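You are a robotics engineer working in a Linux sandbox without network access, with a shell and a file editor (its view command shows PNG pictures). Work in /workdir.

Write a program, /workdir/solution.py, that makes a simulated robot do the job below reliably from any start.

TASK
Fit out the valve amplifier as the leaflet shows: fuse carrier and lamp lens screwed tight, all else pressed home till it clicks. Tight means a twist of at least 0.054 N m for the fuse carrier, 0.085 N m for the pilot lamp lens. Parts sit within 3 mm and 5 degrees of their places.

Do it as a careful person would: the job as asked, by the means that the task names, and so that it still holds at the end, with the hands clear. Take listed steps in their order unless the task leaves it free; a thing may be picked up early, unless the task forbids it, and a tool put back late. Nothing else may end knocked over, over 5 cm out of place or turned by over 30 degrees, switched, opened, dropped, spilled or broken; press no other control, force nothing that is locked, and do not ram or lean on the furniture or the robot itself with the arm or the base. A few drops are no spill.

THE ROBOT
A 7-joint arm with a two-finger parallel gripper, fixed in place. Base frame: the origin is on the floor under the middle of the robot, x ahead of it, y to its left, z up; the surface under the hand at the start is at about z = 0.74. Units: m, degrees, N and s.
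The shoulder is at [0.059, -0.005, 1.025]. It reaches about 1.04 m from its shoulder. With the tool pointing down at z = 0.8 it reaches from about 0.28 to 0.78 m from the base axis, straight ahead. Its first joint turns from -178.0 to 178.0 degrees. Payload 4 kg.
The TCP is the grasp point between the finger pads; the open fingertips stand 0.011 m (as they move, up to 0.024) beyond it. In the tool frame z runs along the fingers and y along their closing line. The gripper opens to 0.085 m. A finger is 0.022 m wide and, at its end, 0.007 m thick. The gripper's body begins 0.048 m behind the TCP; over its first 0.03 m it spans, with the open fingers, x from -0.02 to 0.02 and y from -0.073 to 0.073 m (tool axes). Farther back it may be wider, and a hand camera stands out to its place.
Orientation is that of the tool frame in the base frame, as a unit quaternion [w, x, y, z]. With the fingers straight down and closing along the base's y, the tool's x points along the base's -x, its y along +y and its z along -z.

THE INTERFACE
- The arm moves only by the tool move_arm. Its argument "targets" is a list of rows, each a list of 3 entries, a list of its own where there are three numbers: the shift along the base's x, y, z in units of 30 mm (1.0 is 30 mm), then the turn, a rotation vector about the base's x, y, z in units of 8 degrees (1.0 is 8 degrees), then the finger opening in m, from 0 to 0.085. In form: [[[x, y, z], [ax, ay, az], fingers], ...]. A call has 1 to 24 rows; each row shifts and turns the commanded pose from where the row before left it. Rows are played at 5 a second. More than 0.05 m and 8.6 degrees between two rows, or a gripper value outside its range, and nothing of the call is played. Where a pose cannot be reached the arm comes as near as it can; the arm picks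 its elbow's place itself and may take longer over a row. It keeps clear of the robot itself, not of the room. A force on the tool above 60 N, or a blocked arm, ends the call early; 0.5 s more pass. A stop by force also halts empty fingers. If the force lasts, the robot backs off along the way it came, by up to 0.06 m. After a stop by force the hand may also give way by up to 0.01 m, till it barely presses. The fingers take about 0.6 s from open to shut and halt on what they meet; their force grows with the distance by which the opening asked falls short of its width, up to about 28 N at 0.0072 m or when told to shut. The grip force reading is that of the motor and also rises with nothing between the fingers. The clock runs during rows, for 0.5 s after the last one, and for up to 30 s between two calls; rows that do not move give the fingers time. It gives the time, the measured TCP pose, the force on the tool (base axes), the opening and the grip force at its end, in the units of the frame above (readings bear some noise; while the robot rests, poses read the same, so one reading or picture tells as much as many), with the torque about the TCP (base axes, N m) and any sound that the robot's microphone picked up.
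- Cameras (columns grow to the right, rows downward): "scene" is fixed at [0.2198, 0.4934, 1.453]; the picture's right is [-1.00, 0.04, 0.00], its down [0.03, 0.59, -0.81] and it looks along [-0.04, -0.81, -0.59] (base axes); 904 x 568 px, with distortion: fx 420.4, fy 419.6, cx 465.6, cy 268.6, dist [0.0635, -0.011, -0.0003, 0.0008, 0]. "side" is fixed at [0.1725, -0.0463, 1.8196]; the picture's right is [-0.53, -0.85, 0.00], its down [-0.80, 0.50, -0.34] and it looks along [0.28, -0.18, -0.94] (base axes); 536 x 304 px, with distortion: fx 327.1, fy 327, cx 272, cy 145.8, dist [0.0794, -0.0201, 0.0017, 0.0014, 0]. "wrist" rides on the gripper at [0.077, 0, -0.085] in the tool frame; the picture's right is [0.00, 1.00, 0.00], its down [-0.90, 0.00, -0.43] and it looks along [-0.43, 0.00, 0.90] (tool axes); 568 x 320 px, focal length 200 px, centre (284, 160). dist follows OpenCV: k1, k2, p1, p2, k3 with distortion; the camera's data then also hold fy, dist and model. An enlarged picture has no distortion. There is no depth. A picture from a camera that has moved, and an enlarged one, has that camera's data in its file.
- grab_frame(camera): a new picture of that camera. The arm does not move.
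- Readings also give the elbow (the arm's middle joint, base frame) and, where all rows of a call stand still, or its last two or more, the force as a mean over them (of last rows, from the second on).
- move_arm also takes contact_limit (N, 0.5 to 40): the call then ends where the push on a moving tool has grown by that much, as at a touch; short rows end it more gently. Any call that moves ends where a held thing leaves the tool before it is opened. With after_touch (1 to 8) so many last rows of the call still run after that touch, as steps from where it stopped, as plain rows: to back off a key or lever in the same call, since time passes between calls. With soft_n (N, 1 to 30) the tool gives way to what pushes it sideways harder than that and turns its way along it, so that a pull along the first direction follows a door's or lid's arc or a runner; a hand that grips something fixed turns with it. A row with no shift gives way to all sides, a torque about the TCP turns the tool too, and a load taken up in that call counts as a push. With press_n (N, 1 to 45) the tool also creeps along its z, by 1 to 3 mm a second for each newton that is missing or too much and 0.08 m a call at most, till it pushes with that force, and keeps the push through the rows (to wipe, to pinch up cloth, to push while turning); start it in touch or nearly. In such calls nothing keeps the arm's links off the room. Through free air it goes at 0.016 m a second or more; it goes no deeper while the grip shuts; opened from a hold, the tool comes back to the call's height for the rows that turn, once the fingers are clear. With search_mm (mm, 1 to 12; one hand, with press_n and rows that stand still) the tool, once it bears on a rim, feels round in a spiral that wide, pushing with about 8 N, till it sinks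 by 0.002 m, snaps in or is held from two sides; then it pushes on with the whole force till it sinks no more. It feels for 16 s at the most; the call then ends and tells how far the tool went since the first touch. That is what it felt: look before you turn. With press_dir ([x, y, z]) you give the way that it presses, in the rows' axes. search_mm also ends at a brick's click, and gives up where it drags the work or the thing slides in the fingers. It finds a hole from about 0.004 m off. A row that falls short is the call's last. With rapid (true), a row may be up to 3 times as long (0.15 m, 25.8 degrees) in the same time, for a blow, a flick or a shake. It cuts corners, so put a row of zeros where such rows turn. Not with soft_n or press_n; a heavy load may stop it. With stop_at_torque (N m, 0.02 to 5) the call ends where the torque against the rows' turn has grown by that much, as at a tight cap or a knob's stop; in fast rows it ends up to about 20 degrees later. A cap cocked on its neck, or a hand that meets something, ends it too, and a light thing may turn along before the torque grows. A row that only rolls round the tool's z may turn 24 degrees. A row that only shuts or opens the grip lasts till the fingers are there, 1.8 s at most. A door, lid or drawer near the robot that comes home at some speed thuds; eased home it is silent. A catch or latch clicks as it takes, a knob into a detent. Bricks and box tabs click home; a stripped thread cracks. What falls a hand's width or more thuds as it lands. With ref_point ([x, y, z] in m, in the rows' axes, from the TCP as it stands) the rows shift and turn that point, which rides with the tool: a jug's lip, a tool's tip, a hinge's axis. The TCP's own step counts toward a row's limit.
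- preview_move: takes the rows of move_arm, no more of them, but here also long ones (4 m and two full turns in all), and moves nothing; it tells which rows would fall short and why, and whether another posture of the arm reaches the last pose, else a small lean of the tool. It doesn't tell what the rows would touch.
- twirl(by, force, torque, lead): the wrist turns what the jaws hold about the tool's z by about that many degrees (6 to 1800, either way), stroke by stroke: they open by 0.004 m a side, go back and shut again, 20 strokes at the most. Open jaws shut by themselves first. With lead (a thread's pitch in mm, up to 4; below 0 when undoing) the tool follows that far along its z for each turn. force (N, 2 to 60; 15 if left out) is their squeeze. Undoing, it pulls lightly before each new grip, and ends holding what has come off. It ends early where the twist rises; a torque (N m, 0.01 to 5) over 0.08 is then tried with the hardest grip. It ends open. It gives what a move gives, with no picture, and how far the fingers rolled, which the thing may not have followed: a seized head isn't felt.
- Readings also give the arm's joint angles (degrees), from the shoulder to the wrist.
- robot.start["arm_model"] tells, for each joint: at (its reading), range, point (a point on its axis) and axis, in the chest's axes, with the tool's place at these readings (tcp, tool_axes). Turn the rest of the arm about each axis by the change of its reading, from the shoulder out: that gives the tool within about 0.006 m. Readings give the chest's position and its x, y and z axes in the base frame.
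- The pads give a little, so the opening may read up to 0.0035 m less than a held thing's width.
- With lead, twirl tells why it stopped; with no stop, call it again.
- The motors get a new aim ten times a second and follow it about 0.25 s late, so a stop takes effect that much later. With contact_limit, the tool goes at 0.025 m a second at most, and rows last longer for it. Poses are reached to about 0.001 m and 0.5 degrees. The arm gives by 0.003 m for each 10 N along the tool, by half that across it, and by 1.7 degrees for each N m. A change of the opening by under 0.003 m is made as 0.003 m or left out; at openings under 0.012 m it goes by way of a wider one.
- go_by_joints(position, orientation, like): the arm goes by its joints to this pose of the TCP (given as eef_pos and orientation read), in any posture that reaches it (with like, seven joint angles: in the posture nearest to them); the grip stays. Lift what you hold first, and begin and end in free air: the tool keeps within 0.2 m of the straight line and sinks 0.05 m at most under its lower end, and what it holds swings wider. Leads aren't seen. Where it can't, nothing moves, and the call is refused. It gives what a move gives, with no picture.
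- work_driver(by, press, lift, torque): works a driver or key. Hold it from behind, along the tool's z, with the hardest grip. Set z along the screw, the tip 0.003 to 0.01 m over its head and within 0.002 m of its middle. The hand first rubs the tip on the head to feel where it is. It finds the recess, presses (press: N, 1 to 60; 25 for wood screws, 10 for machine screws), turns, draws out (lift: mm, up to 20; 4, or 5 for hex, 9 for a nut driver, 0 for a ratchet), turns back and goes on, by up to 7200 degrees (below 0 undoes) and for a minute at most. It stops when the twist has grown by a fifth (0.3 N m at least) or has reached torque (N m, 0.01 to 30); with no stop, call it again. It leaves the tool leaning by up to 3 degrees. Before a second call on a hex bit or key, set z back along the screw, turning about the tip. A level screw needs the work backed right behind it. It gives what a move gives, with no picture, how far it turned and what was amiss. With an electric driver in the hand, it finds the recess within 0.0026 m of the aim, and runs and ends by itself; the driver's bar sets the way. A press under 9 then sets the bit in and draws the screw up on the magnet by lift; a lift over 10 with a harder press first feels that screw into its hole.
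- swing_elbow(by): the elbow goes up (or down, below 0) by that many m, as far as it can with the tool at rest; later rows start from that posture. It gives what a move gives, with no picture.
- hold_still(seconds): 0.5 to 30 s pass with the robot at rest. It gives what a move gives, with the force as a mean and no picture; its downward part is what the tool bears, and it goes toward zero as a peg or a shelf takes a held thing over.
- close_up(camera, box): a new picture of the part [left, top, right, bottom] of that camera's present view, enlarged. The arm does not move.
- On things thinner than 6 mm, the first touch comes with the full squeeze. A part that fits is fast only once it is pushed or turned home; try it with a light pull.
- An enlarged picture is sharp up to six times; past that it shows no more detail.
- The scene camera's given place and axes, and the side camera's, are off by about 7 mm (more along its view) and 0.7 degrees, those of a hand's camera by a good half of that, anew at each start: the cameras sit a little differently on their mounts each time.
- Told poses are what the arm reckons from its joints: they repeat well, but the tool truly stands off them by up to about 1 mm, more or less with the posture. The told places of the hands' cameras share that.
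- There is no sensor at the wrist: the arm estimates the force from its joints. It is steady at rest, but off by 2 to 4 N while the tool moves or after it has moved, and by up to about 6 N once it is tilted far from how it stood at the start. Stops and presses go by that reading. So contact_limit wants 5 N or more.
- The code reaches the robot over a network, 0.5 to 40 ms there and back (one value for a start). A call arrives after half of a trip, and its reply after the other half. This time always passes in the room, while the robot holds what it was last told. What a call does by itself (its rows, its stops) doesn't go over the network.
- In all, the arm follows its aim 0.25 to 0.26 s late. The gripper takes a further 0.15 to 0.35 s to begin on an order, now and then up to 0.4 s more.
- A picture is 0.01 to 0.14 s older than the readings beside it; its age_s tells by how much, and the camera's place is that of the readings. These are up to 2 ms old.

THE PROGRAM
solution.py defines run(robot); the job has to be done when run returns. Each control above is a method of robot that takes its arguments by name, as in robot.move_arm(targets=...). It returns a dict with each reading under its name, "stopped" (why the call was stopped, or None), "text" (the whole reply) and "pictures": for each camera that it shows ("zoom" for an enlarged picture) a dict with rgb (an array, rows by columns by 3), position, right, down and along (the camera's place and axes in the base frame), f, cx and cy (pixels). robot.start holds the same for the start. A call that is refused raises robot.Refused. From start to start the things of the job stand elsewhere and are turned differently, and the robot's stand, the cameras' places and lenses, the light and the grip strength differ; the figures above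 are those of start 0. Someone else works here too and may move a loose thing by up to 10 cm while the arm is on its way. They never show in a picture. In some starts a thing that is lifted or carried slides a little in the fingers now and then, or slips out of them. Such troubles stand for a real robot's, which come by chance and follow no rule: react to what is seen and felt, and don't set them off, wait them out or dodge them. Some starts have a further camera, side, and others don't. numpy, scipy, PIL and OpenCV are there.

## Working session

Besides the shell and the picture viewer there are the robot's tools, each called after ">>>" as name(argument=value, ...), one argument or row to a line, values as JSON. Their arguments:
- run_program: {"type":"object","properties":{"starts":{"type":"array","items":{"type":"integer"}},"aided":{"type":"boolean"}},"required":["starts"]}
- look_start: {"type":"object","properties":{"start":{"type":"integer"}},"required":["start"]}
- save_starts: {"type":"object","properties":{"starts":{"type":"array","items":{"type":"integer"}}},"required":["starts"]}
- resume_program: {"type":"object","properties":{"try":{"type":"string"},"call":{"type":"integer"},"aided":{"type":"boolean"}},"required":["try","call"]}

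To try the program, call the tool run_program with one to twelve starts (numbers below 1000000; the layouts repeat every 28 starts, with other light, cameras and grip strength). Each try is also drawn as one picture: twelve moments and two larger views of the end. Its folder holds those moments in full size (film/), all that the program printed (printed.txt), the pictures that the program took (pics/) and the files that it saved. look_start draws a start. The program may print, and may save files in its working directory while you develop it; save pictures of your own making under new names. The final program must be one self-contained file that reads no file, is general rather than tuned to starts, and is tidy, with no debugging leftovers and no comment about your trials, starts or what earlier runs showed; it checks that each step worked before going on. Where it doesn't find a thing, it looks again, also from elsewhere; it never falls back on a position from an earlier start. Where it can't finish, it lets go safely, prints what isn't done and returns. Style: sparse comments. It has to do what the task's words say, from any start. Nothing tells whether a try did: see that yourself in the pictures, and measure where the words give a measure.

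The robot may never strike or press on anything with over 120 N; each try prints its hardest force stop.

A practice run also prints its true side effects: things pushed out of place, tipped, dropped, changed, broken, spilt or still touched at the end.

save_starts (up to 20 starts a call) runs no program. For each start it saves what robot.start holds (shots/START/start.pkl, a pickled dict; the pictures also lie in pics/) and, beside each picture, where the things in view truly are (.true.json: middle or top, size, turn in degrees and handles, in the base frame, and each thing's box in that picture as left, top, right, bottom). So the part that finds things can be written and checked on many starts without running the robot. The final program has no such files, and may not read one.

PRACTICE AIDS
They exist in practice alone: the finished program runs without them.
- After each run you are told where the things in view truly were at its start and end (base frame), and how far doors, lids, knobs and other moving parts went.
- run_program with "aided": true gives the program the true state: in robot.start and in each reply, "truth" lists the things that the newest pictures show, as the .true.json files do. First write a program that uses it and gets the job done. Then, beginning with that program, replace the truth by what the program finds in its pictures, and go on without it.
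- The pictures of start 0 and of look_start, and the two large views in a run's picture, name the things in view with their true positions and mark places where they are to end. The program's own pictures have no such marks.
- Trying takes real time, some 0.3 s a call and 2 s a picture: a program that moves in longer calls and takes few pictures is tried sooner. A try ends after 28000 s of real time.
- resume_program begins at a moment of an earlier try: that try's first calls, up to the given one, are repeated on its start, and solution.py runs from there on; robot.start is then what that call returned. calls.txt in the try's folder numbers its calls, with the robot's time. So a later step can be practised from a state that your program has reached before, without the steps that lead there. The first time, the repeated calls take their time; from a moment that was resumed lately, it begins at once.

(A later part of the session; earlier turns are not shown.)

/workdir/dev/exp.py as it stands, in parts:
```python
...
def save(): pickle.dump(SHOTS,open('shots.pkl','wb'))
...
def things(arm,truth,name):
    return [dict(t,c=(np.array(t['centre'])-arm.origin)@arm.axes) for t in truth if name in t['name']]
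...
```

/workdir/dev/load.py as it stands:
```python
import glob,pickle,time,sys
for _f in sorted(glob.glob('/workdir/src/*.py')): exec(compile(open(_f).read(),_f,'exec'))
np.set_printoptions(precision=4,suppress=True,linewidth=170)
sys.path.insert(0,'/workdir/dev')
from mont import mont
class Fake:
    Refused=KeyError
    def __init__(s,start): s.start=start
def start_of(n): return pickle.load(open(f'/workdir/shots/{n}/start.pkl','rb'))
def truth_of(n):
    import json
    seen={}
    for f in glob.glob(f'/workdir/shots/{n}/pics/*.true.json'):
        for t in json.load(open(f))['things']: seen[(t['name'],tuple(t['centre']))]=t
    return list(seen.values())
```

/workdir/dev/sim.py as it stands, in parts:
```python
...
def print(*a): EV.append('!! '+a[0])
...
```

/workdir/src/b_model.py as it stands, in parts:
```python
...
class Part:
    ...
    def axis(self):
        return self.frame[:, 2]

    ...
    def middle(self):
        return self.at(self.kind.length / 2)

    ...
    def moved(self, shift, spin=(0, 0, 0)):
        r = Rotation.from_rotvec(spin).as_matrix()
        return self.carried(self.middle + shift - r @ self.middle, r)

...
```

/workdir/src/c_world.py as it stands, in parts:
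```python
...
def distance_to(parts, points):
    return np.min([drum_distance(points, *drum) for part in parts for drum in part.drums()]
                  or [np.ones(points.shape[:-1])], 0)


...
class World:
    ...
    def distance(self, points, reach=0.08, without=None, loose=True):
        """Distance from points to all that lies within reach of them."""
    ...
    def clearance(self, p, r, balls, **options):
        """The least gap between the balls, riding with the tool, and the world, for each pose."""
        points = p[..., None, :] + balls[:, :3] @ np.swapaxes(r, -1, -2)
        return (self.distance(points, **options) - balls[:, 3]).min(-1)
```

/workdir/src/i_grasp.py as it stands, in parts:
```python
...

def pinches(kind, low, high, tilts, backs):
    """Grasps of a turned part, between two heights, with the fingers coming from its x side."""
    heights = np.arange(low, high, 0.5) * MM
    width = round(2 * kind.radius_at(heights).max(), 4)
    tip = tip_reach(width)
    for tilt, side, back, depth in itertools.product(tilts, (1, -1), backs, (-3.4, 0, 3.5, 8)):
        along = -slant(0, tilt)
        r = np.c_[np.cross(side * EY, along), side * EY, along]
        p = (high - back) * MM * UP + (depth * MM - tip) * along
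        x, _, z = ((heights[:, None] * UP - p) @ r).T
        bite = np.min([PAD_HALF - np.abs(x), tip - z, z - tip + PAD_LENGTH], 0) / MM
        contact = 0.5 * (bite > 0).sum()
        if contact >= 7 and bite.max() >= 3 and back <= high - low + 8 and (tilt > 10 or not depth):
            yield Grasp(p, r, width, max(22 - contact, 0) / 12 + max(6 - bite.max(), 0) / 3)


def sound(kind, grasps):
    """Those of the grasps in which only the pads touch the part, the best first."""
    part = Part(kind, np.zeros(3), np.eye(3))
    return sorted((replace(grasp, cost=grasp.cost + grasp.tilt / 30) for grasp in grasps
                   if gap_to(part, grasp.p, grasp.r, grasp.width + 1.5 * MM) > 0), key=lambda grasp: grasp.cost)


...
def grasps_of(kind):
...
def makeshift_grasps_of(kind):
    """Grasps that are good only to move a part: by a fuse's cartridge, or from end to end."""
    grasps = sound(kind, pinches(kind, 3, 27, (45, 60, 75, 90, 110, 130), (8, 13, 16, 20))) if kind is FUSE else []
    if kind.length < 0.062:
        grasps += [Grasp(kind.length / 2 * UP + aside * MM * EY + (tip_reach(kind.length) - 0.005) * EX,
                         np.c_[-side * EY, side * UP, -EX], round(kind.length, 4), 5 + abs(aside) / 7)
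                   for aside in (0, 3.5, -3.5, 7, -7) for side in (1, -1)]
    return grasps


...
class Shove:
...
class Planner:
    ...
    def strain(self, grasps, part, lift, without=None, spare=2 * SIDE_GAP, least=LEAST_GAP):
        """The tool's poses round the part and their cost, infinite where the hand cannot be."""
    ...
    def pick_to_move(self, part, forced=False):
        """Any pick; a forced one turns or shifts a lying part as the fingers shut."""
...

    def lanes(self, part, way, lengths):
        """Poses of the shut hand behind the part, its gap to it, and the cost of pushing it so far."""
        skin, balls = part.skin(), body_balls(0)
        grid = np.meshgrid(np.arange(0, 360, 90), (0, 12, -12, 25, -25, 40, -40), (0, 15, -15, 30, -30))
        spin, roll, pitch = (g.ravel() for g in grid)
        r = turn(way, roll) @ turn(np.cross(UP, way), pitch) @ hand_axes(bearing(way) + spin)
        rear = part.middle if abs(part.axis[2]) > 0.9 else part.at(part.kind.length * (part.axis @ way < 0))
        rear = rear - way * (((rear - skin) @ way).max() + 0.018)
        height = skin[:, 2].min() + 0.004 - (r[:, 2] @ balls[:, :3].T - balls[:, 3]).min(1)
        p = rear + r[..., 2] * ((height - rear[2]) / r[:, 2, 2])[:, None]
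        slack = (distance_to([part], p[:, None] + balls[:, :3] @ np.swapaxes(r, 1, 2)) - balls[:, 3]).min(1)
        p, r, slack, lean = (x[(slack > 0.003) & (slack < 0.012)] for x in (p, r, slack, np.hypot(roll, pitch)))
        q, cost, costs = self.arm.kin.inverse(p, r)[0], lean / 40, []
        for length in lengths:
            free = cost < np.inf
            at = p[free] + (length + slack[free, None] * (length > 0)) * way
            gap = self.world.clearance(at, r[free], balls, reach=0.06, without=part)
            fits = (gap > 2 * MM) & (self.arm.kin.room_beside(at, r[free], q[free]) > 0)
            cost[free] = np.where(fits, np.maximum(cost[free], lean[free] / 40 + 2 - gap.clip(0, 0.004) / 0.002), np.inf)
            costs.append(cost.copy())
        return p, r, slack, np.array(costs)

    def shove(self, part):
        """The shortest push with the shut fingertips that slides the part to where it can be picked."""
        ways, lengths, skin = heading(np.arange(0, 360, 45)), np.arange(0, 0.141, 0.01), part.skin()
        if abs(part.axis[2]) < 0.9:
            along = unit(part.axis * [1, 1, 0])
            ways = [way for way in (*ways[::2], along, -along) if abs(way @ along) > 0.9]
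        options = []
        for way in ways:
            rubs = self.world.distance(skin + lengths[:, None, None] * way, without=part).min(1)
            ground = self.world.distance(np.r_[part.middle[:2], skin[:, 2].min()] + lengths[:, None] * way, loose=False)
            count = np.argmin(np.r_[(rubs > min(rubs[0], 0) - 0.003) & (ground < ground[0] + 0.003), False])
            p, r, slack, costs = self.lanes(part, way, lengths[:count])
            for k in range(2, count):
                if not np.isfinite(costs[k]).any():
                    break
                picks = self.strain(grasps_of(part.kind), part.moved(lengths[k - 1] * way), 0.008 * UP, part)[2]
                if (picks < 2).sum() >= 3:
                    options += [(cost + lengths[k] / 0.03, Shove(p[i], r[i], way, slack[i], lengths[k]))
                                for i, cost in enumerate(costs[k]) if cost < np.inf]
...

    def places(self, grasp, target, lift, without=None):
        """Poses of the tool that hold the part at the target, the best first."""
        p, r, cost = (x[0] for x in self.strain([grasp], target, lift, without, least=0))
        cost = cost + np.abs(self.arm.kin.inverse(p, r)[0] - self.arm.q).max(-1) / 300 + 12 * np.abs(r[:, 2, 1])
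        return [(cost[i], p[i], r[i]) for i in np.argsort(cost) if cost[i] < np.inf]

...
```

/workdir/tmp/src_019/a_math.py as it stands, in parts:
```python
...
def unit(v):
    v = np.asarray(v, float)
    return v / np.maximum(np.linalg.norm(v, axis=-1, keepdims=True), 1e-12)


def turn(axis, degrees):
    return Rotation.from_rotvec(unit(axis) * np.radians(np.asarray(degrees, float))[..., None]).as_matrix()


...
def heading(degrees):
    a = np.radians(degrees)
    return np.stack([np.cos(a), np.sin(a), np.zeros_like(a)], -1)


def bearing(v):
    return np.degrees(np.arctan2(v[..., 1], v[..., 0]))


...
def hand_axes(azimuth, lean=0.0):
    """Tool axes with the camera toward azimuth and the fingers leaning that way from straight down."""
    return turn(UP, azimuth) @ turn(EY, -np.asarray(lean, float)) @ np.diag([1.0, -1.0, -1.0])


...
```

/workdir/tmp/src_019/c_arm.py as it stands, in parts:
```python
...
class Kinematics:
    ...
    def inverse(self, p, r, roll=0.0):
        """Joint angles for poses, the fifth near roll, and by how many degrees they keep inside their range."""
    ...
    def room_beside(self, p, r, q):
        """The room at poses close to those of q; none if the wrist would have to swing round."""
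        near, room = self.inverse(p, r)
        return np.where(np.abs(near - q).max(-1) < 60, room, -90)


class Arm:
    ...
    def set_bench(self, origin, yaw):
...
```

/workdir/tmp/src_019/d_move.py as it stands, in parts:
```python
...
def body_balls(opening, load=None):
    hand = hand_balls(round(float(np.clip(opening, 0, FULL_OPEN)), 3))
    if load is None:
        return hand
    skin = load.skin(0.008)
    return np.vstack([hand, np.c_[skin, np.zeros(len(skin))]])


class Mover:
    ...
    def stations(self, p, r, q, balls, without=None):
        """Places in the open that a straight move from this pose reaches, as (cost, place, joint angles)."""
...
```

```bash
cd /workdir && for s in 20 23 24; do echo "=== $s"; grep -v "^    c\|^       " runs/022_start$s/log.txt | cut -c1-200 | sed -n '2,200p' | grep -v "chassis\|hover\|held #" ; done | head -120
```

```text
=== 20
bench [ 0.5106 -0.4184  0.0007] -134.94106476930787 [ 0.0063 -0.0056  0.001  -0.0023  0.002  -0.0076] shoulder [ 0.0222 -0.6144  1.0243]
== seat 1 fuse carrier FUSE call 29 sim 42 real 31
  survey
  survey #1 found 18/19
  survey
  survey #2 found 19/19
  examine #3 fuse carrie [221.8  98.8 762.2] az   18 tilt  92.6 sc 0.23 err [-0.4 -0.7 -0. ] tilt 92.6/90 moved [-0.3  0.3  0.5] 12
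  clear_way
  examine #4 handle      [249.7  19.6 791.3] az   89 tilt   0.0 sc 0.30 no truth moved [-0.3 -0.4 -0.7] 0
  take tilt  57 cam+ w 12 open 28 h 58 lean  57 cost 3.4 at [240.8   9.1 828.7]
  confirm #5 region 0.20 off [0. 0. 0.] edge 0.34 off [ 1.5 -0.2  0. ] no truth
  put_down
  put at handle      [-300.6 -286.1  746. ] az   90 tilt  90.0 sc 0.30
  examine #6 fuse carrie [221.8  98.7 762.2] az   18 tilt  92.3 sc 0.23 err [-0.5 -0.8 -0.1] tilt 92.3/90 moved [-0.  -0.1 -0. ] 0
  take tilt  90 cam+ w 6 open 12 h 14 lean  15 cost 5.4 at [216.8  91.4 782.7]
  confirm #7 region 0.35 off [-0.9 -1.3 -0.6] edge 0.27 off [ 0.  -0.8  0. ] err [-0.5 -0.8 -0.1] tilt 92.3/90
  put_down
PRINT fuse carrier, FUSE: the fuse carrier slipped out
  survey
  survey #8 found 19/19
  examine #9 fuse carrie [354.6   2.7 762.1] az -102 tilt  93.2 sc 0.22 err [ 0.2 -1.2 -1.1] tilt 93.2/90 moved [-0.  -0.5 -1.4] 4
  take tilt  90 cam- w 44 open 55 h 22 lean   3 cost 7.5 at [347.6   3.2 779.3]
  confirm #10 region -0.10 off [ 4.9 -3.7 -0.9] edge 0.05 off [-3.5  0.7  0. ] err [  0.9 -81.1  -1.1] tilt 93.2/90
PRINT fuse carrier, FUSE: a fuse carrier seems to have been moved
  examine #11 LOST fuse carrie [354.6   2.7 762.1] az -102 tilt  93.2 sc 0.22 err [  0.9 -81.1  -1.1] tilt 93.2/90
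PRINT fuse carrier, FUSE: a fuse carrier is not where it was
  survey
  survey #12 found 19/19
  examine #13 fuse carrie [353.8  82.1 762.8] az  -91 tilt  90.7 sc 0.27 err [ 0.  -1.7 -0.5] tilt 90.7/90 moved [-0.2 -1.1  0.2] 5
  shove way [0. 1. 0.] len 50 slack 6 z [ 0.    0.26 -0.97] x [-1.  0.  0.] p [353.  37. 783.] fuse carrie [353.8  82.1 762.8] az  -91 tilt  90.7 sc 0.27
PRINT (shove)
  shoved to fuse carrie [353.8 133.4 762.8] az  -91 tilt  90.7 sc 0.27
  examine #14 fuse carrie [356.1 127.7 762. ] az  -91 tilt  90.6 sc 0.23 err [-0.5 -1.4 -0.3] tilt 90.6/90 moved [ 2.3 -5.7 -0.9] 0
  take tilt  75 cam+ w 18 open 29 h 41 lean  16 cost 6.1 at [355.8 102.4 781.9]
  confirm #15 region 0.32 off [-0.2  3.4 -0.4] edge 0.25 off [-0.7 -0.5  0. ] err [-0.5 -1.4 -0.3] tilt 90.6/90
  examine #17 fuse carrie [122.1  66.3 805.2] az   89 tilt   0.0 sc 0.28 err [ 0.3 -0.7 -1.1] tilt 0.0/0 moved [ 0.4 -0.8 -1.7] 1
  confirm #18 region 0.22 off [-1.9 -1.6 -1.5] edge 0.42 off [ 0.3 -0.6  0. ] err [ 0.3 -0.7 -1.1] tilt 0.0/0
  done #19 err [ 0.1 -0.8  0.5] tilt 0.0/0
== seat 14 rectifier 5Y3 call 364 sim 824 real 570
  examine #20 rectifier   [-206.7    5.1  770.9] az  -85 tilt  85.5 sc 0.19 err [ 1.  -1.5 -0.4] tilt 85.5/86 moved [-0.8  2.4 -1.7] 3
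  shove way [-0.09  1.   -0.  ] len 30 slack 4 z [ 0.21  0.02 -0.98] x [-0.97 -0.09 -0.21] p [-202.  -62.  782.] rectifier   [-206.7    5.1  770.9] az  -85 tilt  85.5 sc 0.19
PRINT (shove)
  shoved to rectifier   [-209.3   34.2  770.9] az  -85 tilt  85.5 sc 0.19
  examine #21 rectifier   [-210.1   31.2  771.3] az  -85 tilt  85.6 sc 0.23 err [ 1.2 -1.5 -0. ] tilt 85.6/86 moved [-0.7 -2.9  0.4] 0
  take tilt  75 cam- w 32 open 38 h 18 lean  18 cost 4.5 at [-217.4   56.3  788.1]
  confirm #22 region -0.01 off [0.  0.8 1.6] edge 0.18 off [ 0.2 -0.4  0. ] err [ 1.2 -1.5 -0. ] tilt 85.6/86
  put_down
  put at rectifier   [ 350.7 -290.2  757.9] az   90 tilt  89.7 sc 0.23
  examine #23 rectifier   [ 349.1 -293.5  757.8] az   89 tilt  85.1 sc 0.24 err [-0.7 -0.4 -0.5] tilt 85.1/86 moved [-1.5 -3.3 -0.1] 5
  take tilt  45 cam+ w 39 open 55 h 58 lean  40 cost 2.6 at [ 349.5 -268.5  770.4]
  confirm #24 region 0.09 off [-0.1 -2.4  1.8] edge 0.17 off [0.6 1.6 0. ] err [-0.7 -0.4 -0.5] tilt 85.1/86
  done #26 err [-0.4 -1.3  0.2] tilt 0.0/0
== seat 15 power valve left 6V6 call 435 sim 972 real 690
  examine #27 power valve [-389.3    5.6  798.7] az   43 tilt   0.0 sc 0.20 err [ 0.9 -1.2  2.4] tilt 0.0/0 moved [1.  0.7 1.1] 2
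  take tilt  15 cam+ w 29 open 45 h 48 lean  15 cost 0.5 at [-387.3    2.1  828.4]
  confirm #28 region 0.29 off [ 0.8 -2.7 -1.7] edge 0.32 off [0.  0.4 0. ] err [ 0.9 -1.2  2.4] tilt 0.0/0
  done #30 err [ 0.  -0.7  0.2] tilt 0.0/0
== seat 16 power valve right 6V6 call 472 sim 1035 real 744
  examine #31 power valve [-238.7  123.8  767.7] az  169 tilt  91.5 sc 0.20 err [-0.6 -0.9 -0.6] tilt 91.5/92 moved [-0.5  0.8 -1.4] 2
  take tilt  90 cam+ w 29 open 45 h 42 lean  15 cost 4.3 at [-240.6  118.9  787.3]
  confirm #32 region 0.41 off [-2.   1.4  1.7] edge 0.22 off [0.8 0.6 0. ] err [-0.6 -0.9 -0.6] tilt 91.5/92
  done #34 err [-0.4 -0.7  0.2] tilt 0.0/1
END sim 1108 real 808 calls 511 cpu 163 wait {'go_by_joints': 3, 'hold_still': 1, 'grab_frame': 2, 'move_arm': 455, 'close_up': 81, 'swing_elbow': 36, 'twirl': 61}
=== 23
bench [ 0.5833 -0.3496  0.0001] -134.92911068483346 [-0.0056 -0.0007  0.0033 -0.0031  0.0021 -0.0075] shoulder [ 0.1218 -0.6172  1.0246]
== seat 1 fuse carrier FUSE call 29 sim 43 real 31
  survey
  survey #1 found 19/19
  examine #2 fuse carrie [453.7 -28.2 746.4] az  -35 tilt  90.1 sc 0.20 err [-0.  -0.1 -2.4] tilt 90.1/90 moved [ 0.3 -1.2 -1.9] 6
  take tilt  90 cam- w 18 open 34 h 32 lean   0 cost 5.4 at [462.4 -34.4 767.3]
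  confirm #3 region 0.45 off [-1.6  1.1  1.2] edge 0.28 off [-0.4  0.2  0. ] err [-0.  -0.1 -2.4] tilt 90.1/90
  put_down
  put at fuse carrie [-149.3 -260.3  747. ] az   60 tilt  90.0 sc 0.20
  examine #4 fuse carrie [-149.9 -257.5  746.4] az   61 tilt  91.6 sc 0.22 err [ 1.3  2.4 -2.5] tilt 91.6/90 moved [-0.6  2.8 -0.7] 2
  take tilt  90 cam+ w 18 open 29 h 32 lean   2 cost 5.6 at [-144.4 -247.7  766.9]
  confirm #5 region 0.35 off [-0.5  0.4  1.2] edge 0.20 off [-1.4 -1.1  0. ] err [ 1.3  2.4 -2.5] tilt 91.6/90
  put_down
  put at fuse carrie [-149.1 -259.7  746.5] az   60 tilt  90.0 sc 0.22
  examine #6 fuse carrie [-151.  -257.9  746.2] az   60 tilt  90.2 sc 0.21 err [ 0.9  2.8 -3.7] tilt 90.2/90 moved [-2.   1.8 -0.3] 0
  take tilt  90 cam+ w 18 open 34 h 32 lean   0 cost 5.5 at [-145.6 -248.6  767. ]
  confirm #7 region 0.35 off [-0.5  0.6  2.2] edge 0.22 off [-1.3 -1.1  0. ] err [ 0.9  2.8 -3.7] tilt 90.2/90
  put_down
  put at fuse carrie [-149.6 -260.   745.1] az   60 tilt  90.0 sc 0.21
  examine #8 fuse carrie [-150.5 -259.4  746.4] az   61 tilt  91.5 sc 0.20 err [ 0.7  2.  -2.5] tilt 91.5/90 moved [-0.9  0.6  1.2] 2
  take tilt  90 cam+ w 18 open 29 h 32 lean   1 cost 5.6 at [-145.  -249.6  767. ]
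  confirm #9 region 0.38 off [-0.7 -0.1  1.3] edge 0.18 off [-1.2 -1.2  0. ] err [ 0.7  2.  -2.5] tilt 91.5/90
  put_down
  put at fuse carrie [-150.1 -260.7  746.3] az   60 tilt  89.9 sc 0.20
  examine #10 fuse carrie [-148.9 -261.2  746.9] az   60 tilt  91.0 sc 0.19 err [ 0.8  1.6 -2.9] tilt 91.0/90 moved [ 1.2 -0.5  0.7] 1
  take tilt  45 cam- w 18 open 29 h 31 lean  46 cost 5.9 at [-135.6 -238.1  766.1]
  confirm #11 region 0.44 off [-1.7 -1.5  0.7] edge 0.26 off [-1.5 -1.1  0. ] err [ 0.8  1.6 -2.9] tilt 91.0/90
  examine #13 fuse carrie [123.   66.3 803. ] az -157 tilt   0.0 sc 0.26 err [ 0.9  1.3 -3.8] tilt 0.0/0 moved [-1.   0.8 -6.3] 0
  confirm #14 region 0.25 off [-1.   1.6  0.5] edge 0.28 off [-0.9 -0.7  0. ] err [ 0.9  1.3 -3.8] tilt 0.0/0
  done #15 err [-0.2  1.  -0.1] tilt 0.0/0
== seat 14 rectifier 5Y3 call 207 sim 446 real 294
  examine #16 rectifier   [-322.9    6.   804.1] az -108 tilt   0.0 sc 0.18 err [1.2 2.  0.2] tilt 0.0/0 moved [ 1.6 -0.3  0.1] 2
  take tilt  15 cam+ w 39 open 55 h 56 lean  15 cost 1.5 at [-321.     2.6  833.9]
  confirm #17 region 0.00 off [ 0.7 -0.1 -0.5] edge 0.20 off [-1.2 -0.4  0. ] err [1.2 2.  0.2] tilt 0.0/0
  done #19 err [ 0.3  2.5 -0.4] tilt 0.0/1
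== seat 15 power valve left 6V6 call 243 sim 504 real 348
  examine #20 power valve [-226.8 -141.7  766.7] az  151 tilt  92.1 sc 0.17 err [ 0.6  0.8 -2.1] tilt 92.1/92 moved [ 2.7  0.5 -2.5] 3
  take tilt  75 cam+ w 29 open 45 h 49 lean  17 cost 2.8 at [-239.4 -134.6  785.8]
  confirm #21 region 0.31 off [-1.5  0.9  2.5] edge 0.24 off [ 0.6 -0.2  0. ] err [ 0.6  0.8 -2.1] tilt 92.1/92
  done #23 err [-1.   2.3 -0.4] tilt 0.0/1
== seat 16 power valve right 6V6 call 280 sim 571 real 411
  examine #24 power valve [-208.8   -1.8  768.2] az   89 tilt  88.5 sc 0.12 err [ 0.7  2.8 -0.6] tilt 88.5/92 moved [ 3.8  0.3 -1.1] 2
  clear_way
PRINT power valve, right 6V6: the power valve is out of the hand's reach
  examine #25 power valve [-209.7   -1.9  766.7] az   90 tilt  89.9 sc 0.15 err [-0.1  2.7 -2.1] tilt 89.9/92 moved [-0.8 -0.1 -1.5] 2
  clear_way
PRINT power valve, right 6V6: the power valve is out of the hand's reach
  examine #26 power valve [-209.8   -3.3  767.4] az   89 tilt  91.2 sc 0.14 err [-0.3  1.4 -1.4] tilt 91.2/92 moved [-0.1 -1.4  0.7] 1
  shove way [0. 1. 0.] len 140 slack 4 z [ 0.    0.26 -0.97] x [-1.  0.  0.] p [-211.  -66.  781.] power valve [-209.8   -3.3  767.4] az   89 tilt  91.2 sc 0.14
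PRINT (shove)
  shoved to power valve [-209.8  138.8  767.4] az   89 tilt  91.2 sc 0.14
  examine #27 power valve [-209.9  138.4  767. ] az   89 tilt  91.9 sc 0.16 err [ 0.2  2.4 -1.8] tilt 91.9/93 moved [-0.1 -0.4 -0.4] 1
  take tilt 130 cam+ w 29 open 40 h 71 lean  40 cost 5.1 at [-213.5  153.5  781.6]
  confirm #28 region 0.47 off [-1.2 -0.5  2.7] edge 0.16 off [-0.  -2.4  0. ] err [ 0.2  2.4 -1.8] tilt 91.9/93
  put_down
```

```bash
cd /workdir && dev/L 022_start20 "examine #6" "slipped out" 230; echo; dev/L 022_start20 "shove way .0. 1" "shoved to" 200;  for s in 23 24; do echo "=== $s"; grep -v "^    c\|^       " runs/022_start$s/log.txt | cut -c1-200 | grep -v "chassis\|hover\|held #\|confirm" | tail -9; done
```

```text
  examine #6 fuse carrie [221.8  98.7 762.2] az   18 tilt  92.3 sc 0.23 err [-0.5 -0.8 -0.1] tilt 92.3/90 moved [-0.  -0.1 -0. ] 0
  take tilt  90 cam+ w 6 open 12 h 14 lean  15 cost 5.4 at [216.8  91.4 782.7]
c169 t348 1  p [215.6   8.6 858.5] F [-1.4  0.9  0.9] w 12.7 J [-50, 54, 6, 60, 16, 64, 92] 
c170 t354 24  p [220.4  84.8 856.9] F [-0.9 -2.   1. ] w 12.7 J [-59, 61, 21, 45, -32, 69, -40] 
c171 t355 5  p [219.7  84.9 806.9] F [-2.2  0.1  0.8] w 12.7 J [-58, 64, 20, 48, -33, 63, -37] 
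  confirm #7 region 0.35 off [-0.9 -1.3 -0.6] edge 0.27 off [ 0.  -0.8  0. ] err [-0.5 -0.8 -0.1] tilt 92.3/90
c173 t357 5 {'contact_limit': 8} p [216.9  91.3 783.1] F [-1.3 -0.3  1.3] w 12.7 J [-58, 66, 20, 47, -34, 62, -38] 
c174 t358 1  p [216.9  91.2 783.1] F [-1.8 -0.4  0.5] w 6.0 J [-58, 66, 20, 47, -34, 61, -38] 
c175 t360 4  p [216.8  90.9 790.8] F [-0.9 -0.5 -0.5] w 6.0 J [-58, 65, 20, 47, -34, 62, -38] 
  put_down
c176 t362 swing_elbow  {'by': 0.15} p [216.9  90.9 790.9] F [-0.8  0.  -0.8] w 6.0 J [-62, 65, 9, 47, -22, 60, -43] ['out of reach, approached as far as the arm can: row 1']
c177 t365 24  p [328.7 -34.5 885.5] F [-1.1 -0.4  0.1] w 0.0 J [-68, 51, 20, 59, -25, 68, -75] ['stopped in row 14: the held thing left the tool; 
PRINT fuse carrier, FUSE: the fuse carrier slipped out

  shove way [0. 1. 0.] len 50 slack 6 z [ 0.    0.26 -0.97] x [-1.  0.  0.] p [353.  37. 783.] fuse carrie [353.8  82.1 762.8] az  -91 tilt  90.7 sc 0.27
PRINT (shove)
c307 t651 1  p [259.  132.9 840.4] F [-0.8  1.3 -0.3] w 0.0 J [-56, 70, 6, 26, 9, 70, -50] 
c308 t656 24  p [353.1  37.2 848.5] F [-1.4 -0.3  0.2] w 0.0 J [-85, 62, -29, 48, 21, 61, 110] 
c309 t657 4  p [352.9  36.6 811.7] F [-1.7 -0.3  0.3] w 0.0 J [-85, 64, -28, 50, 21, 56, 110] 
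c310 t659 6 {'contact_limit': 6} p [353.7  37.  783.2] F [-1.  -0.1  1.3] w 0.0 J [-85, 66, -28, 51, 22, 54, 110] 
c311 t663 17 {'contact_limit': 8} p [353.5  94.4 783.6] F [-1.6 -1.   0.8] w 0.0 J [-78, 75, -27, 28, 21, 66, 112] 
c312 t664 3  p [353.2  89.3 784.5] F [-1.9  0.5  0.5] w 0.0 J [-79, 74, -27, 31, 21, 64, 112] 
  shoved to fuse carrie [353.8 133.4 762.8] az  -91 tilt  90.7 sc 0.27
=== 23
  shoved to power valve [-209.8  138.8  767.4] az   89 tilt  91.2 sc 0.14
  examine #27 power valve [-209.9  138.4  767. ] az   89 tilt  91.9 sc 0.16 err [ 0.2  2.4 -1.8] tilt 91.9/93 moved [-0.1 -0.4 -0.4] 1
  take tilt 130 cam+ w 29 open 40 h 71 lean  40 cost 5.1 at [-213.5  153.5  781.6]
  put_down
  put at power valve [-200.5 -230.7  754. ] az  -90 tilt  89.9 sc 0.16
  examine #29 power valve [-201.2 -228.4  753.8] az  -90 tilt  91.6 sc 0.16 err [ 0.1  1.1 -1.1] tilt 91.6/92 moved [-0.7  2.4 -0.3] 2
  take tilt  30 cam- w 29 open 45 h 42 lean  62 cost 1.3 at [-201.3 -249.8  765.1]
  done #32 err [ 0.7  1.7 -0.4] tilt 0.0/1
END sim 845 real 671 calls 378 cpu 168 wait {'go_by_joints': 3, 'hold_still': 1, 'grab_frame': 2, 'move_arm': 356, 'close_up': 47, 'swing_elbow': 39, 'twirl': 49}
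=== 24
== seat 16 power valve right 6V6 call 283 sim 617 real 433
  examine #23 power valve [-209.3  -26.3  768.8] az  -92 tilt  92.9 sc 0.21 err [0.2 1.8 0.2] tilt 92.9/92 moved [ 0.6  0.6 -0.9] 2
  shove way [-0.04 -1.   -0.  ] len 60 slack 3 z [ 0.01  0.26 -0.97] x [ 1.   -0.04  0.  ] p [-207.   30.  782.] power valve [-209.3  -26.3  768.8] az  -92 tilt  92.9 sc 0.21
PRINT (shove)
  shoved to power valve [-211.7  -86.7  768.8] az  -92 tilt  92.9 sc 0.21
  examine #24 power valve [-211.9  -85.8  768.3] az  -95 tilt  91.1 sc 0.19 err [ 0.4  0.3 -0.2] tilt 91.1/92 moved [-0.3  1.  -0.4] 3
  take tilt  30 cam- w 29 open 40 h 56 lean  61 cost 1.9 at [-214.9 -121.   779.6]
  done #27 err [ 0.3  1.9 -0.1] tilt 0.0/0
END sim 734 real 534 calls 338 cpu 102 wait {'go_by_joints': 2, 'hold_still': 1, 'grab_frame': 1, 'move_arm': 306, 'close_up': 41, 'swing_elbow': 26, 'twirl': 47}
```

```bash
cd /workdir && sed -n 1,244p src/g_fit.py | grep -n "def \|^[A-Z_]* =" ; sed -n '/^def rest_gaps/,/^def climb(/p' src/g_fit.py src/h_survey.py | head -70; (time python3 dev/t40.py 1 40 > tmp/mc1.txt) 2>&1 | grep real; cat tmp/mc1.txt | cut -c1-110
```

```text
5:def samples(kind, count=260):
32:def region_score(kind, middle, axis, views):
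65:def holes_for(kind):
71:def rest_gaps(kind, middle, axis, world, spacing=0.007):
90:def climb(score, middle, axis, shift, tilt, rounds, tries=24):
105:def resting_score(kind, views, world):
106:    def score(middle, axis):
113:def visible_edges(part, view, spacing):
154:def edge_profiles(part, view, moves, offsets, others):
183:def snap_to_edges(part, views, shifts=np.eye(3), spins=None, reach=2.0, others=()):
206:def colours_at(view, points):
213:def closed_on_top(shield, views):
228:def pins_at_foot(valve, views):
244:END_TESTS = {SHIELD: closed_on_top, SMALL: pins_at_foot}
def rest_gaps(kind, middle, axis, world, spacing=0.007):
    """How far the part at each pose hovers over the bench, on its lower and its higher side, and sinks in."""
    heights = np.r_[kind.heights[1:-1], np.arange(spacing, kind.length - MM, spacing)]
    radii = np.r_[kind.radii[1:-1], kind.radius_at(heights[len(kind.radii) - 2:])]
    down = unit(axis * axis[:, 2:] - UP + 1e-4 * EX)
    rings = np.stack([down, -down, np.cross(axis, down), np.cross(down, axis)], 1)
    spokes = (heights - kind.length / 2)[:, None, None] * axis[:, None, None] + radii[:, None, None] * rings[:, None]
    gaps = world.distance(middle[:, None, None] + spokes, reach=0.012, loose=False).reshape(len(middle), -1)
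    ahead = (spokes * unit(axis * [1, 1, 0] + 1e-4 * EX)[:, None, None]).sum(-1).reshape(gaps.shape)
    sides = np.array([np.where(sign * ahead > -0.1 * kind.length, gaps, 0.012).min(1) for sign in (-1, 1)])
    low_end = middle - axis * np.sign(axis[:, 2:]) * kind.length / 2
    for hole, play in holes_for(kind):
        upright = (np.abs(axis[:, 2]) if play and kind is SMALL else axis[:, 2]) > 0.95
        held = upright & (np.linalg.norm(low_end[:, :2] - hole[:2], axis=1) < 0.005)
        rise = low_end[held, 2] - hole[2]
        sides[:, held] = rise - rise.clip(0, play)
    return np.maximum(sides.min(0), 0), np.maximum(sides.max(0), 0), np.maximum(-sides.min(0), 0)


def climb(score, middle, axis, shift, tilt, rounds, tries=24):
real	1m44.925s
    1 fuse carrie [413.5  55.8 763.1] az  -90 tilt  90.0 sc 0.30
    2 fuse carrie [246.8 168.7 749.2] az -164 tilt  90.0 sc 0.30
    3 fuse carrie [408.5  78.7 763.2] az -180 tilt  90.0 sc 0.30
fuse carrier {'move': 27, 'none': 3, 'direct': 2, 'forced': 2, 'clear': 3, 'shove': 3}
    3 pilot bulb  [369.5  73.7 760. ] az   -6 tilt  90.0 sc 0.30
    2 pilot bulb  [442.3  89.9 746. ] az    5 tilt  90.0 sc 0.30
    3 pilot bulb  [448.9  18.  746. ] az -180 tilt  90.0 sc 0.30
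    1 pilot bulb  [422.9   7.  760. ] az  180 tilt  90.0 sc 0.30
    2 pilot bulb  [419.    4.6 760. ] az  178 tilt  90.0 sc 0.30
    1 pilot bulb  [336.8  88.1 760. ] az  172 tilt  90.0 sc 0.30
    3 pilot bulb  [343.3  45.6 760. ] az    5 tilt  90.0 sc 0.30
    3 pilot bulb  [353.6  59.8 760. ] az  121 tilt  90.0 sc 0.30
    1 pilot bulb  [418.6  35.1 760. ] az -174 tilt  90.0 sc 0.30
    2 pilot bulb  [345.2  84.5 760. ] az  172 tilt  90.0 sc 0.30
    3 pilot bulb  [418.4  24.3 760. ] az -120 tilt  90.0 sc 0.30
    1 pilot bulb  [335.5  94.2 760. ] az  176 tilt  90.0 sc 0.30
    0 pilot bulb  [437.   43.7 746. ] az  116 tilt  90.0 sc 0.30
    1 pilot bulb  [351.6   4.  759.9] az  136 tilt  90.0 sc 0.30
pilot bulb {'move': 13, 'shove': 8, 'clear': 3, 'none': 14, 'forced': 2}
lamp lens {'direct': 28, 'move': 12}
    1 black knob  [ 251.9 -172.6  751.9] az   94 tilt  90.0 sc 0.30
    0 black knob  [ 190.9 -169.6  751.6] az   79 tilt  90.0 sc 0.30
    3 black knob  [ 150.6 -174.1  752. ] az   60 tilt  90.0 sc 0.30
black knob {'direct': 28, 'shove': 1, 'none': 3, 'move': 8}
    0 small valve [-446.6  -96.6  750.4] az   66 tilt  90.0 sc 0.30
small valve {'move': 14, 'forced': 1, 'direct': 23, 'shove': 1, 'none': 1}
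valve shield {'direct': 39, 'move': 1}
    1 power valve [-193.3  126.6  769.8] az   -1 tilt  90.0 sc 0.30
    3 power valve [-182.8  130.5  769.8] az   -3 tilt  90.0 sc 0.30
power valve {'move': 12, 'none': 2, 'direct': 24, 'shove': 2}
rectifier {'move': 25, 'direct': 15}
```

```bash
cd /workdir && ls runs/021_start20 | head; ls shots | tr '\n' ' '; cat dev/t_lay.py | head -30
```

```text
calls.txt
film
film.png
pics
printed.txt
solution.py
0 1 10 11 12 13 2 3 4 5 6 7 8 9 exec(open('/workdir/dev/exp.py').read())
def bench_of(n):
    t=[t for t in truth_of(n) if t['name']=='pilot bulb'][0]; o=np.array(t['centre'])-turn(UP,t['yaw'])@[0.385,-0.015,0]; o[2]=0
    return o,t['yaw']
if __name__=='__main__':
  ims=[]
  for n in range(14):
    arm=Arm(Fake(start_of(n))); arm.set_bench(*bench_of(n)); print(n,'shoulder',arm.kin.shoulder.round(3),end=' ')
    for t in things(arm,truth_of(n),''):
        if t['tilt']>1 and 'shield' not in t['name']: print(t['name'][:6],(t['c']*1000).round().astype(int).tolist(),t['tilt'],end='; ')
    print()
    v=View(arm.robot.start['pictures']['scene' if n in(7,12,13,4) else 'side'],arm)
    f=v.flatten(v.rgb,np.array([0,0,0.74]),(0.9,0.6),0.003)[0][::-1].copy()
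    for x in range(0,601,50): cv2.line(f,(x,0),(x,400),(255,255,0),1) if x%100==0 else 0
    for y in range(0,401,100): cv2.line(f,(0,y),(600,y),(255,255,0),1)
    ims.append(f)
  mont(ims[:14],3,size=(601,401),labels=range(14))
  def tri(obs):
    A=[];b=[]
    for n,uv in obs:
        arm=Arm(Fake(start_of(n))); arm.set_bench(*bench_of(n)); v=View(arm.robot.start['pictures']['scene'],arm); d=unit(v.rays(np.array(uv,float))); M=np.eye(3)-np.outer(d,d); A.append(M); b.append(M@v.at)
    return np.linalg.lstsq(np.vstack(A),np.concatenate(b),rcond=None)[0]
  k=904/600
  print('leaf TL',tri([(0,(118,203)),(1,(358,211)),(12,(227*k,(1550-1508)*k)),(4,((1064-600)*k,(425-377)*k))]))
  print('leaf TR',tri([(0,(293,157)),(1,(474,209)),(12,(382*k,(1598-1508)*k)),(4,((1180-600)*k,(509-377)*k))]))
```

>>> save_starts(
  starts=[14,15,16,17,18,19,20,21,22,23,24,25],
)

```text
shots/14: start.pkl, pics/000_scene.true.json, pics/000_wrist.true.json, pics/000_side.true.json
shots/15: start.pkl, pics/000_scene.true.json, pics/000_wrist.true.json, pics/000_side.true.json
shots/16: start.pkl, pics/000_scene.true.json, pics/000_wrist.true.json, pics/000_side.true.json
shots/17: start.pkl, pics/000_scene.true.json, pics/000_wrist.true.json, pics/000_side.true.json
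shots/18: start.pkl, pics/000_scene.true.json, pics/000_wrist.true.json, pics/000_side.true.json
shots/19: start.pkl, pics/000_scene.true.json, pics/000_wrist.true.json, pics/000_side.true.json
shots/20: start.pkl, pics/000_scene.true.json, pics/000_wrist.true.json, pics/000_side.true.json
shots/21: start.pkl, pics/000_scene.true.json, pics/000_wrist.true.json, pics/000_side.true.json
shots/22: start.pkl, pics/000_scene.true.json, pics/000_wrist.true.json, pics/000_side.true.json
shots/23: start.pkl, pics/000_scene.true.json, pics/000_wrist.true.json, pics/000_side.true.json
shots/24: start.pkl, pics/000_scene.true.json, pics/000_wrist.true.json, pics/000_side.true.json
shots/25: start.pkl, pics/000_scene.true.json, pics/000_wrist.true.json, pics/000_side.true.json
```

```bash
cd /workdir && cat > dev/t41.py <<'EOF'
exec(open('/workdir/dev/exp.py').read())
im=np.full((700,1300,3),255,np.uint8)
def px(p): return int(650+p[0]*1000),int(300-p[1]*1000)
for name,(x0,x1,y0,y1,_,_) in {**BLOCKS,**CHASSIS}.items():
    if name not in('wall','shelf'): cv2.rectangle(im,px((x0/1e3,y0/1e3)),px((x1/1e3,y1/1e3)),(150,150,150),1)
COL={'fuse':((255,0,0),44),'bulb':((255,0,255),26),'lens':((255,140,0),30),'knob':((0,0,0),19),'small':((0,200,200),55),'shield':((0,160,0),60),'power':((0,0,255),83),'rectifier':((140,70,20),97)}
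for n in range(26):
    T=truth_of(n); b=[t for t in T if t['name']=='pilot bulb']
    if not b: print(n,'no bulb'); continue
    t=b[0]; o=np.array(t['centre'])-turn(UP,t['yaw'])@[0.385,-0.015,0]; o[2]=0
    arm=Arm(Fake(start_of(n))); arm.set_bench(o,t['yaw']); cv2.circle(im,px(arm.kin.shoulder*[1,0,0]+[0,-0.39,0]),3,(0,0,0),-1)
    if n>13: print(n,arm.kin.shoulder.round(3),end='; ')
    for q in things(arm,T,''):
        for k,(c,L) in COL.items():
            if k in q['name']:
                cv2.circle(im,px(q['c']),5 if q['tilt']>30 else 3,c,-1 if q['tilt']>30 else 1)
Image.fromarray(im).save('tmp/a.png')
EOF
sed -i '1a from PIL import Image' dev/t41.py; python3 dev/t41.py
```

```text
14 [ 0.022 -0.615  1.025]; 15 [ 0.123 -0.615  1.025]; 16 [ 0.022 -0.615  1.025]; 17 [ 0.122 -0.665  1.025]; 18 [ 0.072 -0.666  1.025]; 19 [ 0.022 -0.615  1.025]; 20 [ 0.022 -0.615  1.025]; 21 [ 0.022 -0.615  1.025]; 22 [ 0.172 -0.615  1.025]; 23 [ 0.122 -0.615  1.025]; 24 [ 0.123 -0.615  1.025]; 25 [ 0.072 -0.616  1.025]; 
```

View /workdir/tmp/a.png

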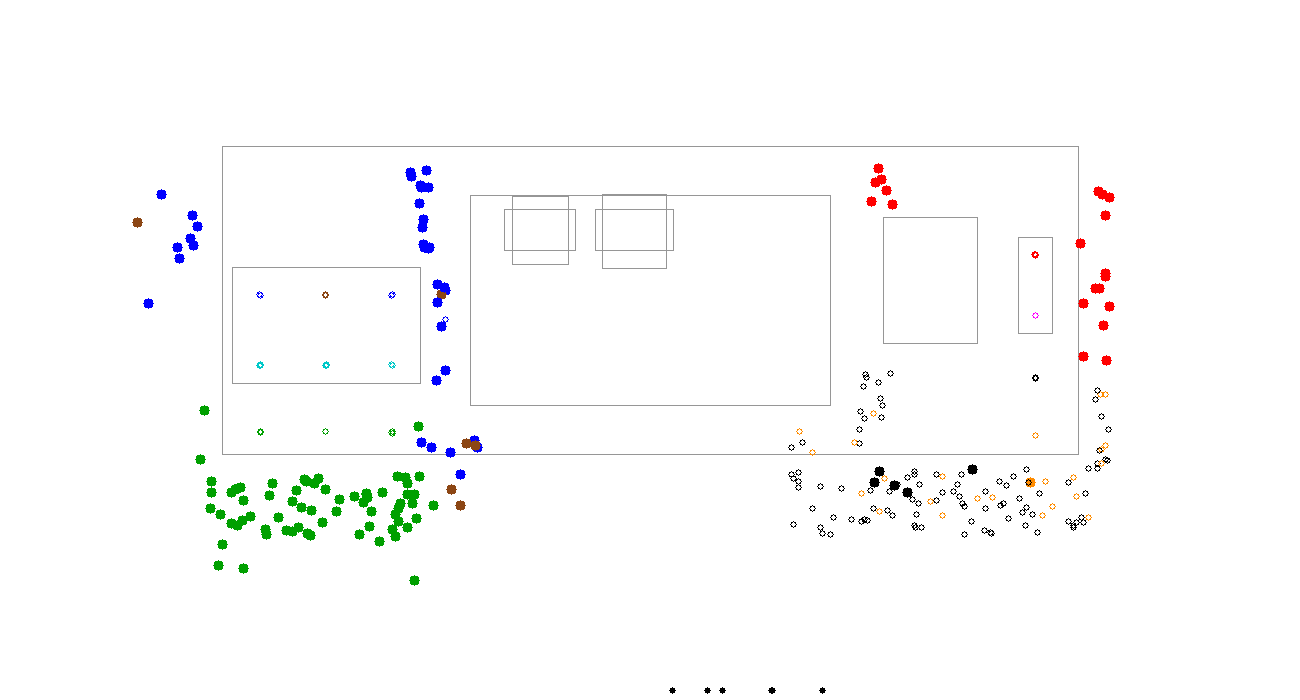

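```bash
cd /workdir && cat dev/ed.py && python3 - <<'EOF'
import re
p='src/i_grasp.py'; s=open(p).read()
s=s.replace('''def pinches(kind, low, high, tilts, backs):
    """Grasps of a turned part, between two heights, with the fingers coming from its x side."""''','''def pinches(kind, low, high, tilts, backs, least=7):
    """Grasps of a turned part, between two heights, with the fingers coming from its x side."""''')
s=s.replace('if contact >= 7 and bite.max()','if contact >= least and bite.max()')
old=s[s.index('    """Grasps that are good only to move a part'):s.index('    if kind.length < 0.062:')]
new='''    """Grasps that are good only to move a small part: by a rim, a thin end or the pads' edge, or from end to end."""
    grasps = []
    for low, high, _ in np.array(kind.drums) / MM if kind.length < 0.05 else ():
        grasps += pinches(kind, low, high, (45, 60, 75, 90, 105, 120, 135), np.arange(-7, high - low + 8, 4), 3)
    grasps = sound(kind, grasps)
'''
s=s.replace(old,new)
old=s[s.index('    def lanes(self'):s.index('    def places(self')]
new='''    def lanes(self, part, way, lengths):
        """Poses of the shut hand behind the part, its gap to it, and the cost of pushing it so far."""
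        skin, balls, aside = part.skin(), body_balls(0), np.cross(UP, way)
        grid = np.meshgrid(np.arange(0, 360, 90), (0, 12, -12, 25, -25, 42, -42), (0, 15, -15, 30, -30, 45), (0, 5, -5))
        spin, roll, pitch, off = (g.ravel() for g in grid)
        r = turn(way, roll) @ turn(aside, pitch) @ hand_axes(bearing(way) + spin)
        rear = part.middle if abs(part.axis @ way) < 0.9 else part.at(part.kind.length * (part.axis @ way < 0))
        rear = rear - way * (((rear - skin) @ way).max() + 0.018)
        height = skin[:, 2].min() + 0.004 - (r[:, 2] @ balls[:, :3].T - balls[:, 3]).min(1)
        p = rear + r[..., 2] * ((height - rear[2]) / r[:, 2, 2])[:, None] + off[:, None] * MM * aside
        slack = (distance_to([part], p[:, None] + balls[:, :3] @ np.swapaxes(r, 1, 2)) - balls[:, 3]).min(1)
        crooked = np.hypot(roll, pitch) / 40 + np.abs(off) / 5
        p, r, slack, crooked = (x[(slack > 0.003) & (slack < 0.012)] for x in (p, r, slack, crooked))
        q, cost, costs = self.arm.kin.inverse(p, r)[0], crooked.copy(), []
        for length in lengths:
            free = cost < np.inf
            at = p[free] + (length + slack[free, None] * (length > 0)) * way
            gap = self.world.clearance(at, r[free], balls, reach=0.06, without=part)
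            fits = (gap > 2 * MM) & (self.arm.kin.room_beside(at, r[free], q[free]) > 0)
            cost[free] = np.where(fits, np.maximum(cost[free], crooked[free] + 2 - gap.clip(0, 0.004) / 0.002), np.inf)
            costs.append(cost.copy())
        return p, r, slack, np.array(costs)

    def shove(self, part, forced=False):
        """The shortest push with the shut fingertips that slides the part to where it can be picked.

        A forced one may roll it, or only bring it further into the open.
        """
        ways, lengths, skin = heading(np.arange(0, 360, 45)), np.arange(0, 0.161, 0.01), part.skin()
        if abs(part.axis[2]) < 0.9:
            ways = [way for way in (*ways[::2], *heading(bearing(part.axis) + np.arange(0, 360, 90)))
                    if abs(way @ part.axis) > 0.9 or forced]
        grasps, options = grasps_of(part.kind) + makeshift_grasps_of(part.kind) * forced, []
        for way in ways:
            rubs = self.world.distance(skin + lengths[:, None, None] * way, without=part).min(1)
            ground = self.world.distance(np.r_[part.middle[:2], skin[:, 2].min()] + lengths[:, None] * way, loose=False)
            count = np.argmin(np.r_[(rubs > min(rubs[0], 0) - 0.003) & (ground < ground[0] + 0.003), False])
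            p, r, slack, costs = self.lanes(part, way, lengths[:count])
            inward = way @ unit((self.arm.kin.shoulder - part.middle) * [1, 1, 0])
            for k in range(2, np.isfinite(costs).any(1).sum()):
                picks = self.strain(grasps, part.moved(lengths[k - 1] * way), 0.008 * UP, part)[2]
                freed = (picks < 2).sum() >= 3
                if freed or forced and inward > -0.3:
                    worth = lengths[k] / 0.03 if freed else 12 - 3 * inward - min(lengths[k], 0.05) / 0.02
                    options += [(cost + worth, Shove(p[i], r[i], way, slack[i], lengths[k]))
                                for i, cost in enumerate(costs[k]) if cost < np.inf]
                if freed:
                    break
        for _, shove in sorted(options, key=lambda option: option[0])[:20]:
            ends = shove.p, shove.p + shove.length * shove.way
            if not any(np.allclose(shove.r, other.r) for other in self.failed) and all(
                    self.mover.stations(p, shove.r, self.arm.kin.inverse(p, shove.r)[0], body_balls(0), without)
                    for p, without in zip(ends, (None, part))):
                return shove
        return None

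    def way_to_move(self, part, forced=False):
        return self.pick_to_move(part, forced) or self.shove(part, forced)

'''
s=s.replace(old,new)
open(p,'w').write(s)
EOF
python3 - <<'EOF'
__name__='x'; exec(open('/workdir/dev/sim.py').read()); from builtins import print
for k in (BULB,FUSE,LENS,BLACK_KNOB,SMALL,SHIELD,POWER):
    g=makeshift_grasps_of(k); print(k.name,len(grasps_of(k)),len(g),sorted({round(x.width*1000) for x in g}),np.round(np.array(k.drums)*1000,1).tolist())
EOF
```

```text
def sub(f,a,b,c=1):
    f='/workdir/src/'+f if '/' not in f else f
    s=open(f).read(); assert s.count(a)>=1,(f,a); open(f,'w').write(s.replace(a,b) if c==0 else s.replace(a,b,c))
def between(f,a,b,new):
    f='/workdir/src/'+f if '/' not in f else f
    s=open(f).read(); i=s.index(a); j=s.index(b,i) if b else len(s); open(f,'w').write(s[:i]+new+s[j:])
pilot bulb 250 316 [8, 12, 26] [[0.0, 8.0, 4.0], [8.0, 25.3, 6.0], [25.3, 25.7, 3.6]]
fuse carrier 268 448 [6, 18, 44] [[0.0, 27.5, 3.2], [27.5, 43.6, 9.2]]
lamp lens 272 386 [25, 30] [[0.0, 28.3, 12.3], [28.3, 30.0, 8.0]]
black knob 52 220 [19, 24] [[0.0, 5.0, 12.0], [5.0, 19.0, 9.4]]
small valve 380 10 [55] [[0.0, 6.0, 6.3], [6.0, 53.0, 10.4], [53.0, 55.0, 5.8]]
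valve shield 384 10 [60] [[0.0, 60.0, 13.9]]
power valve 622 0 [] [[0.0, 3.5, 3.7], [3.5, 12.5, 9.7], [12.5, 31.0, 15.9], [31.0, 80.0, 14.5], [80.0, 83.0, 8.5]]
```

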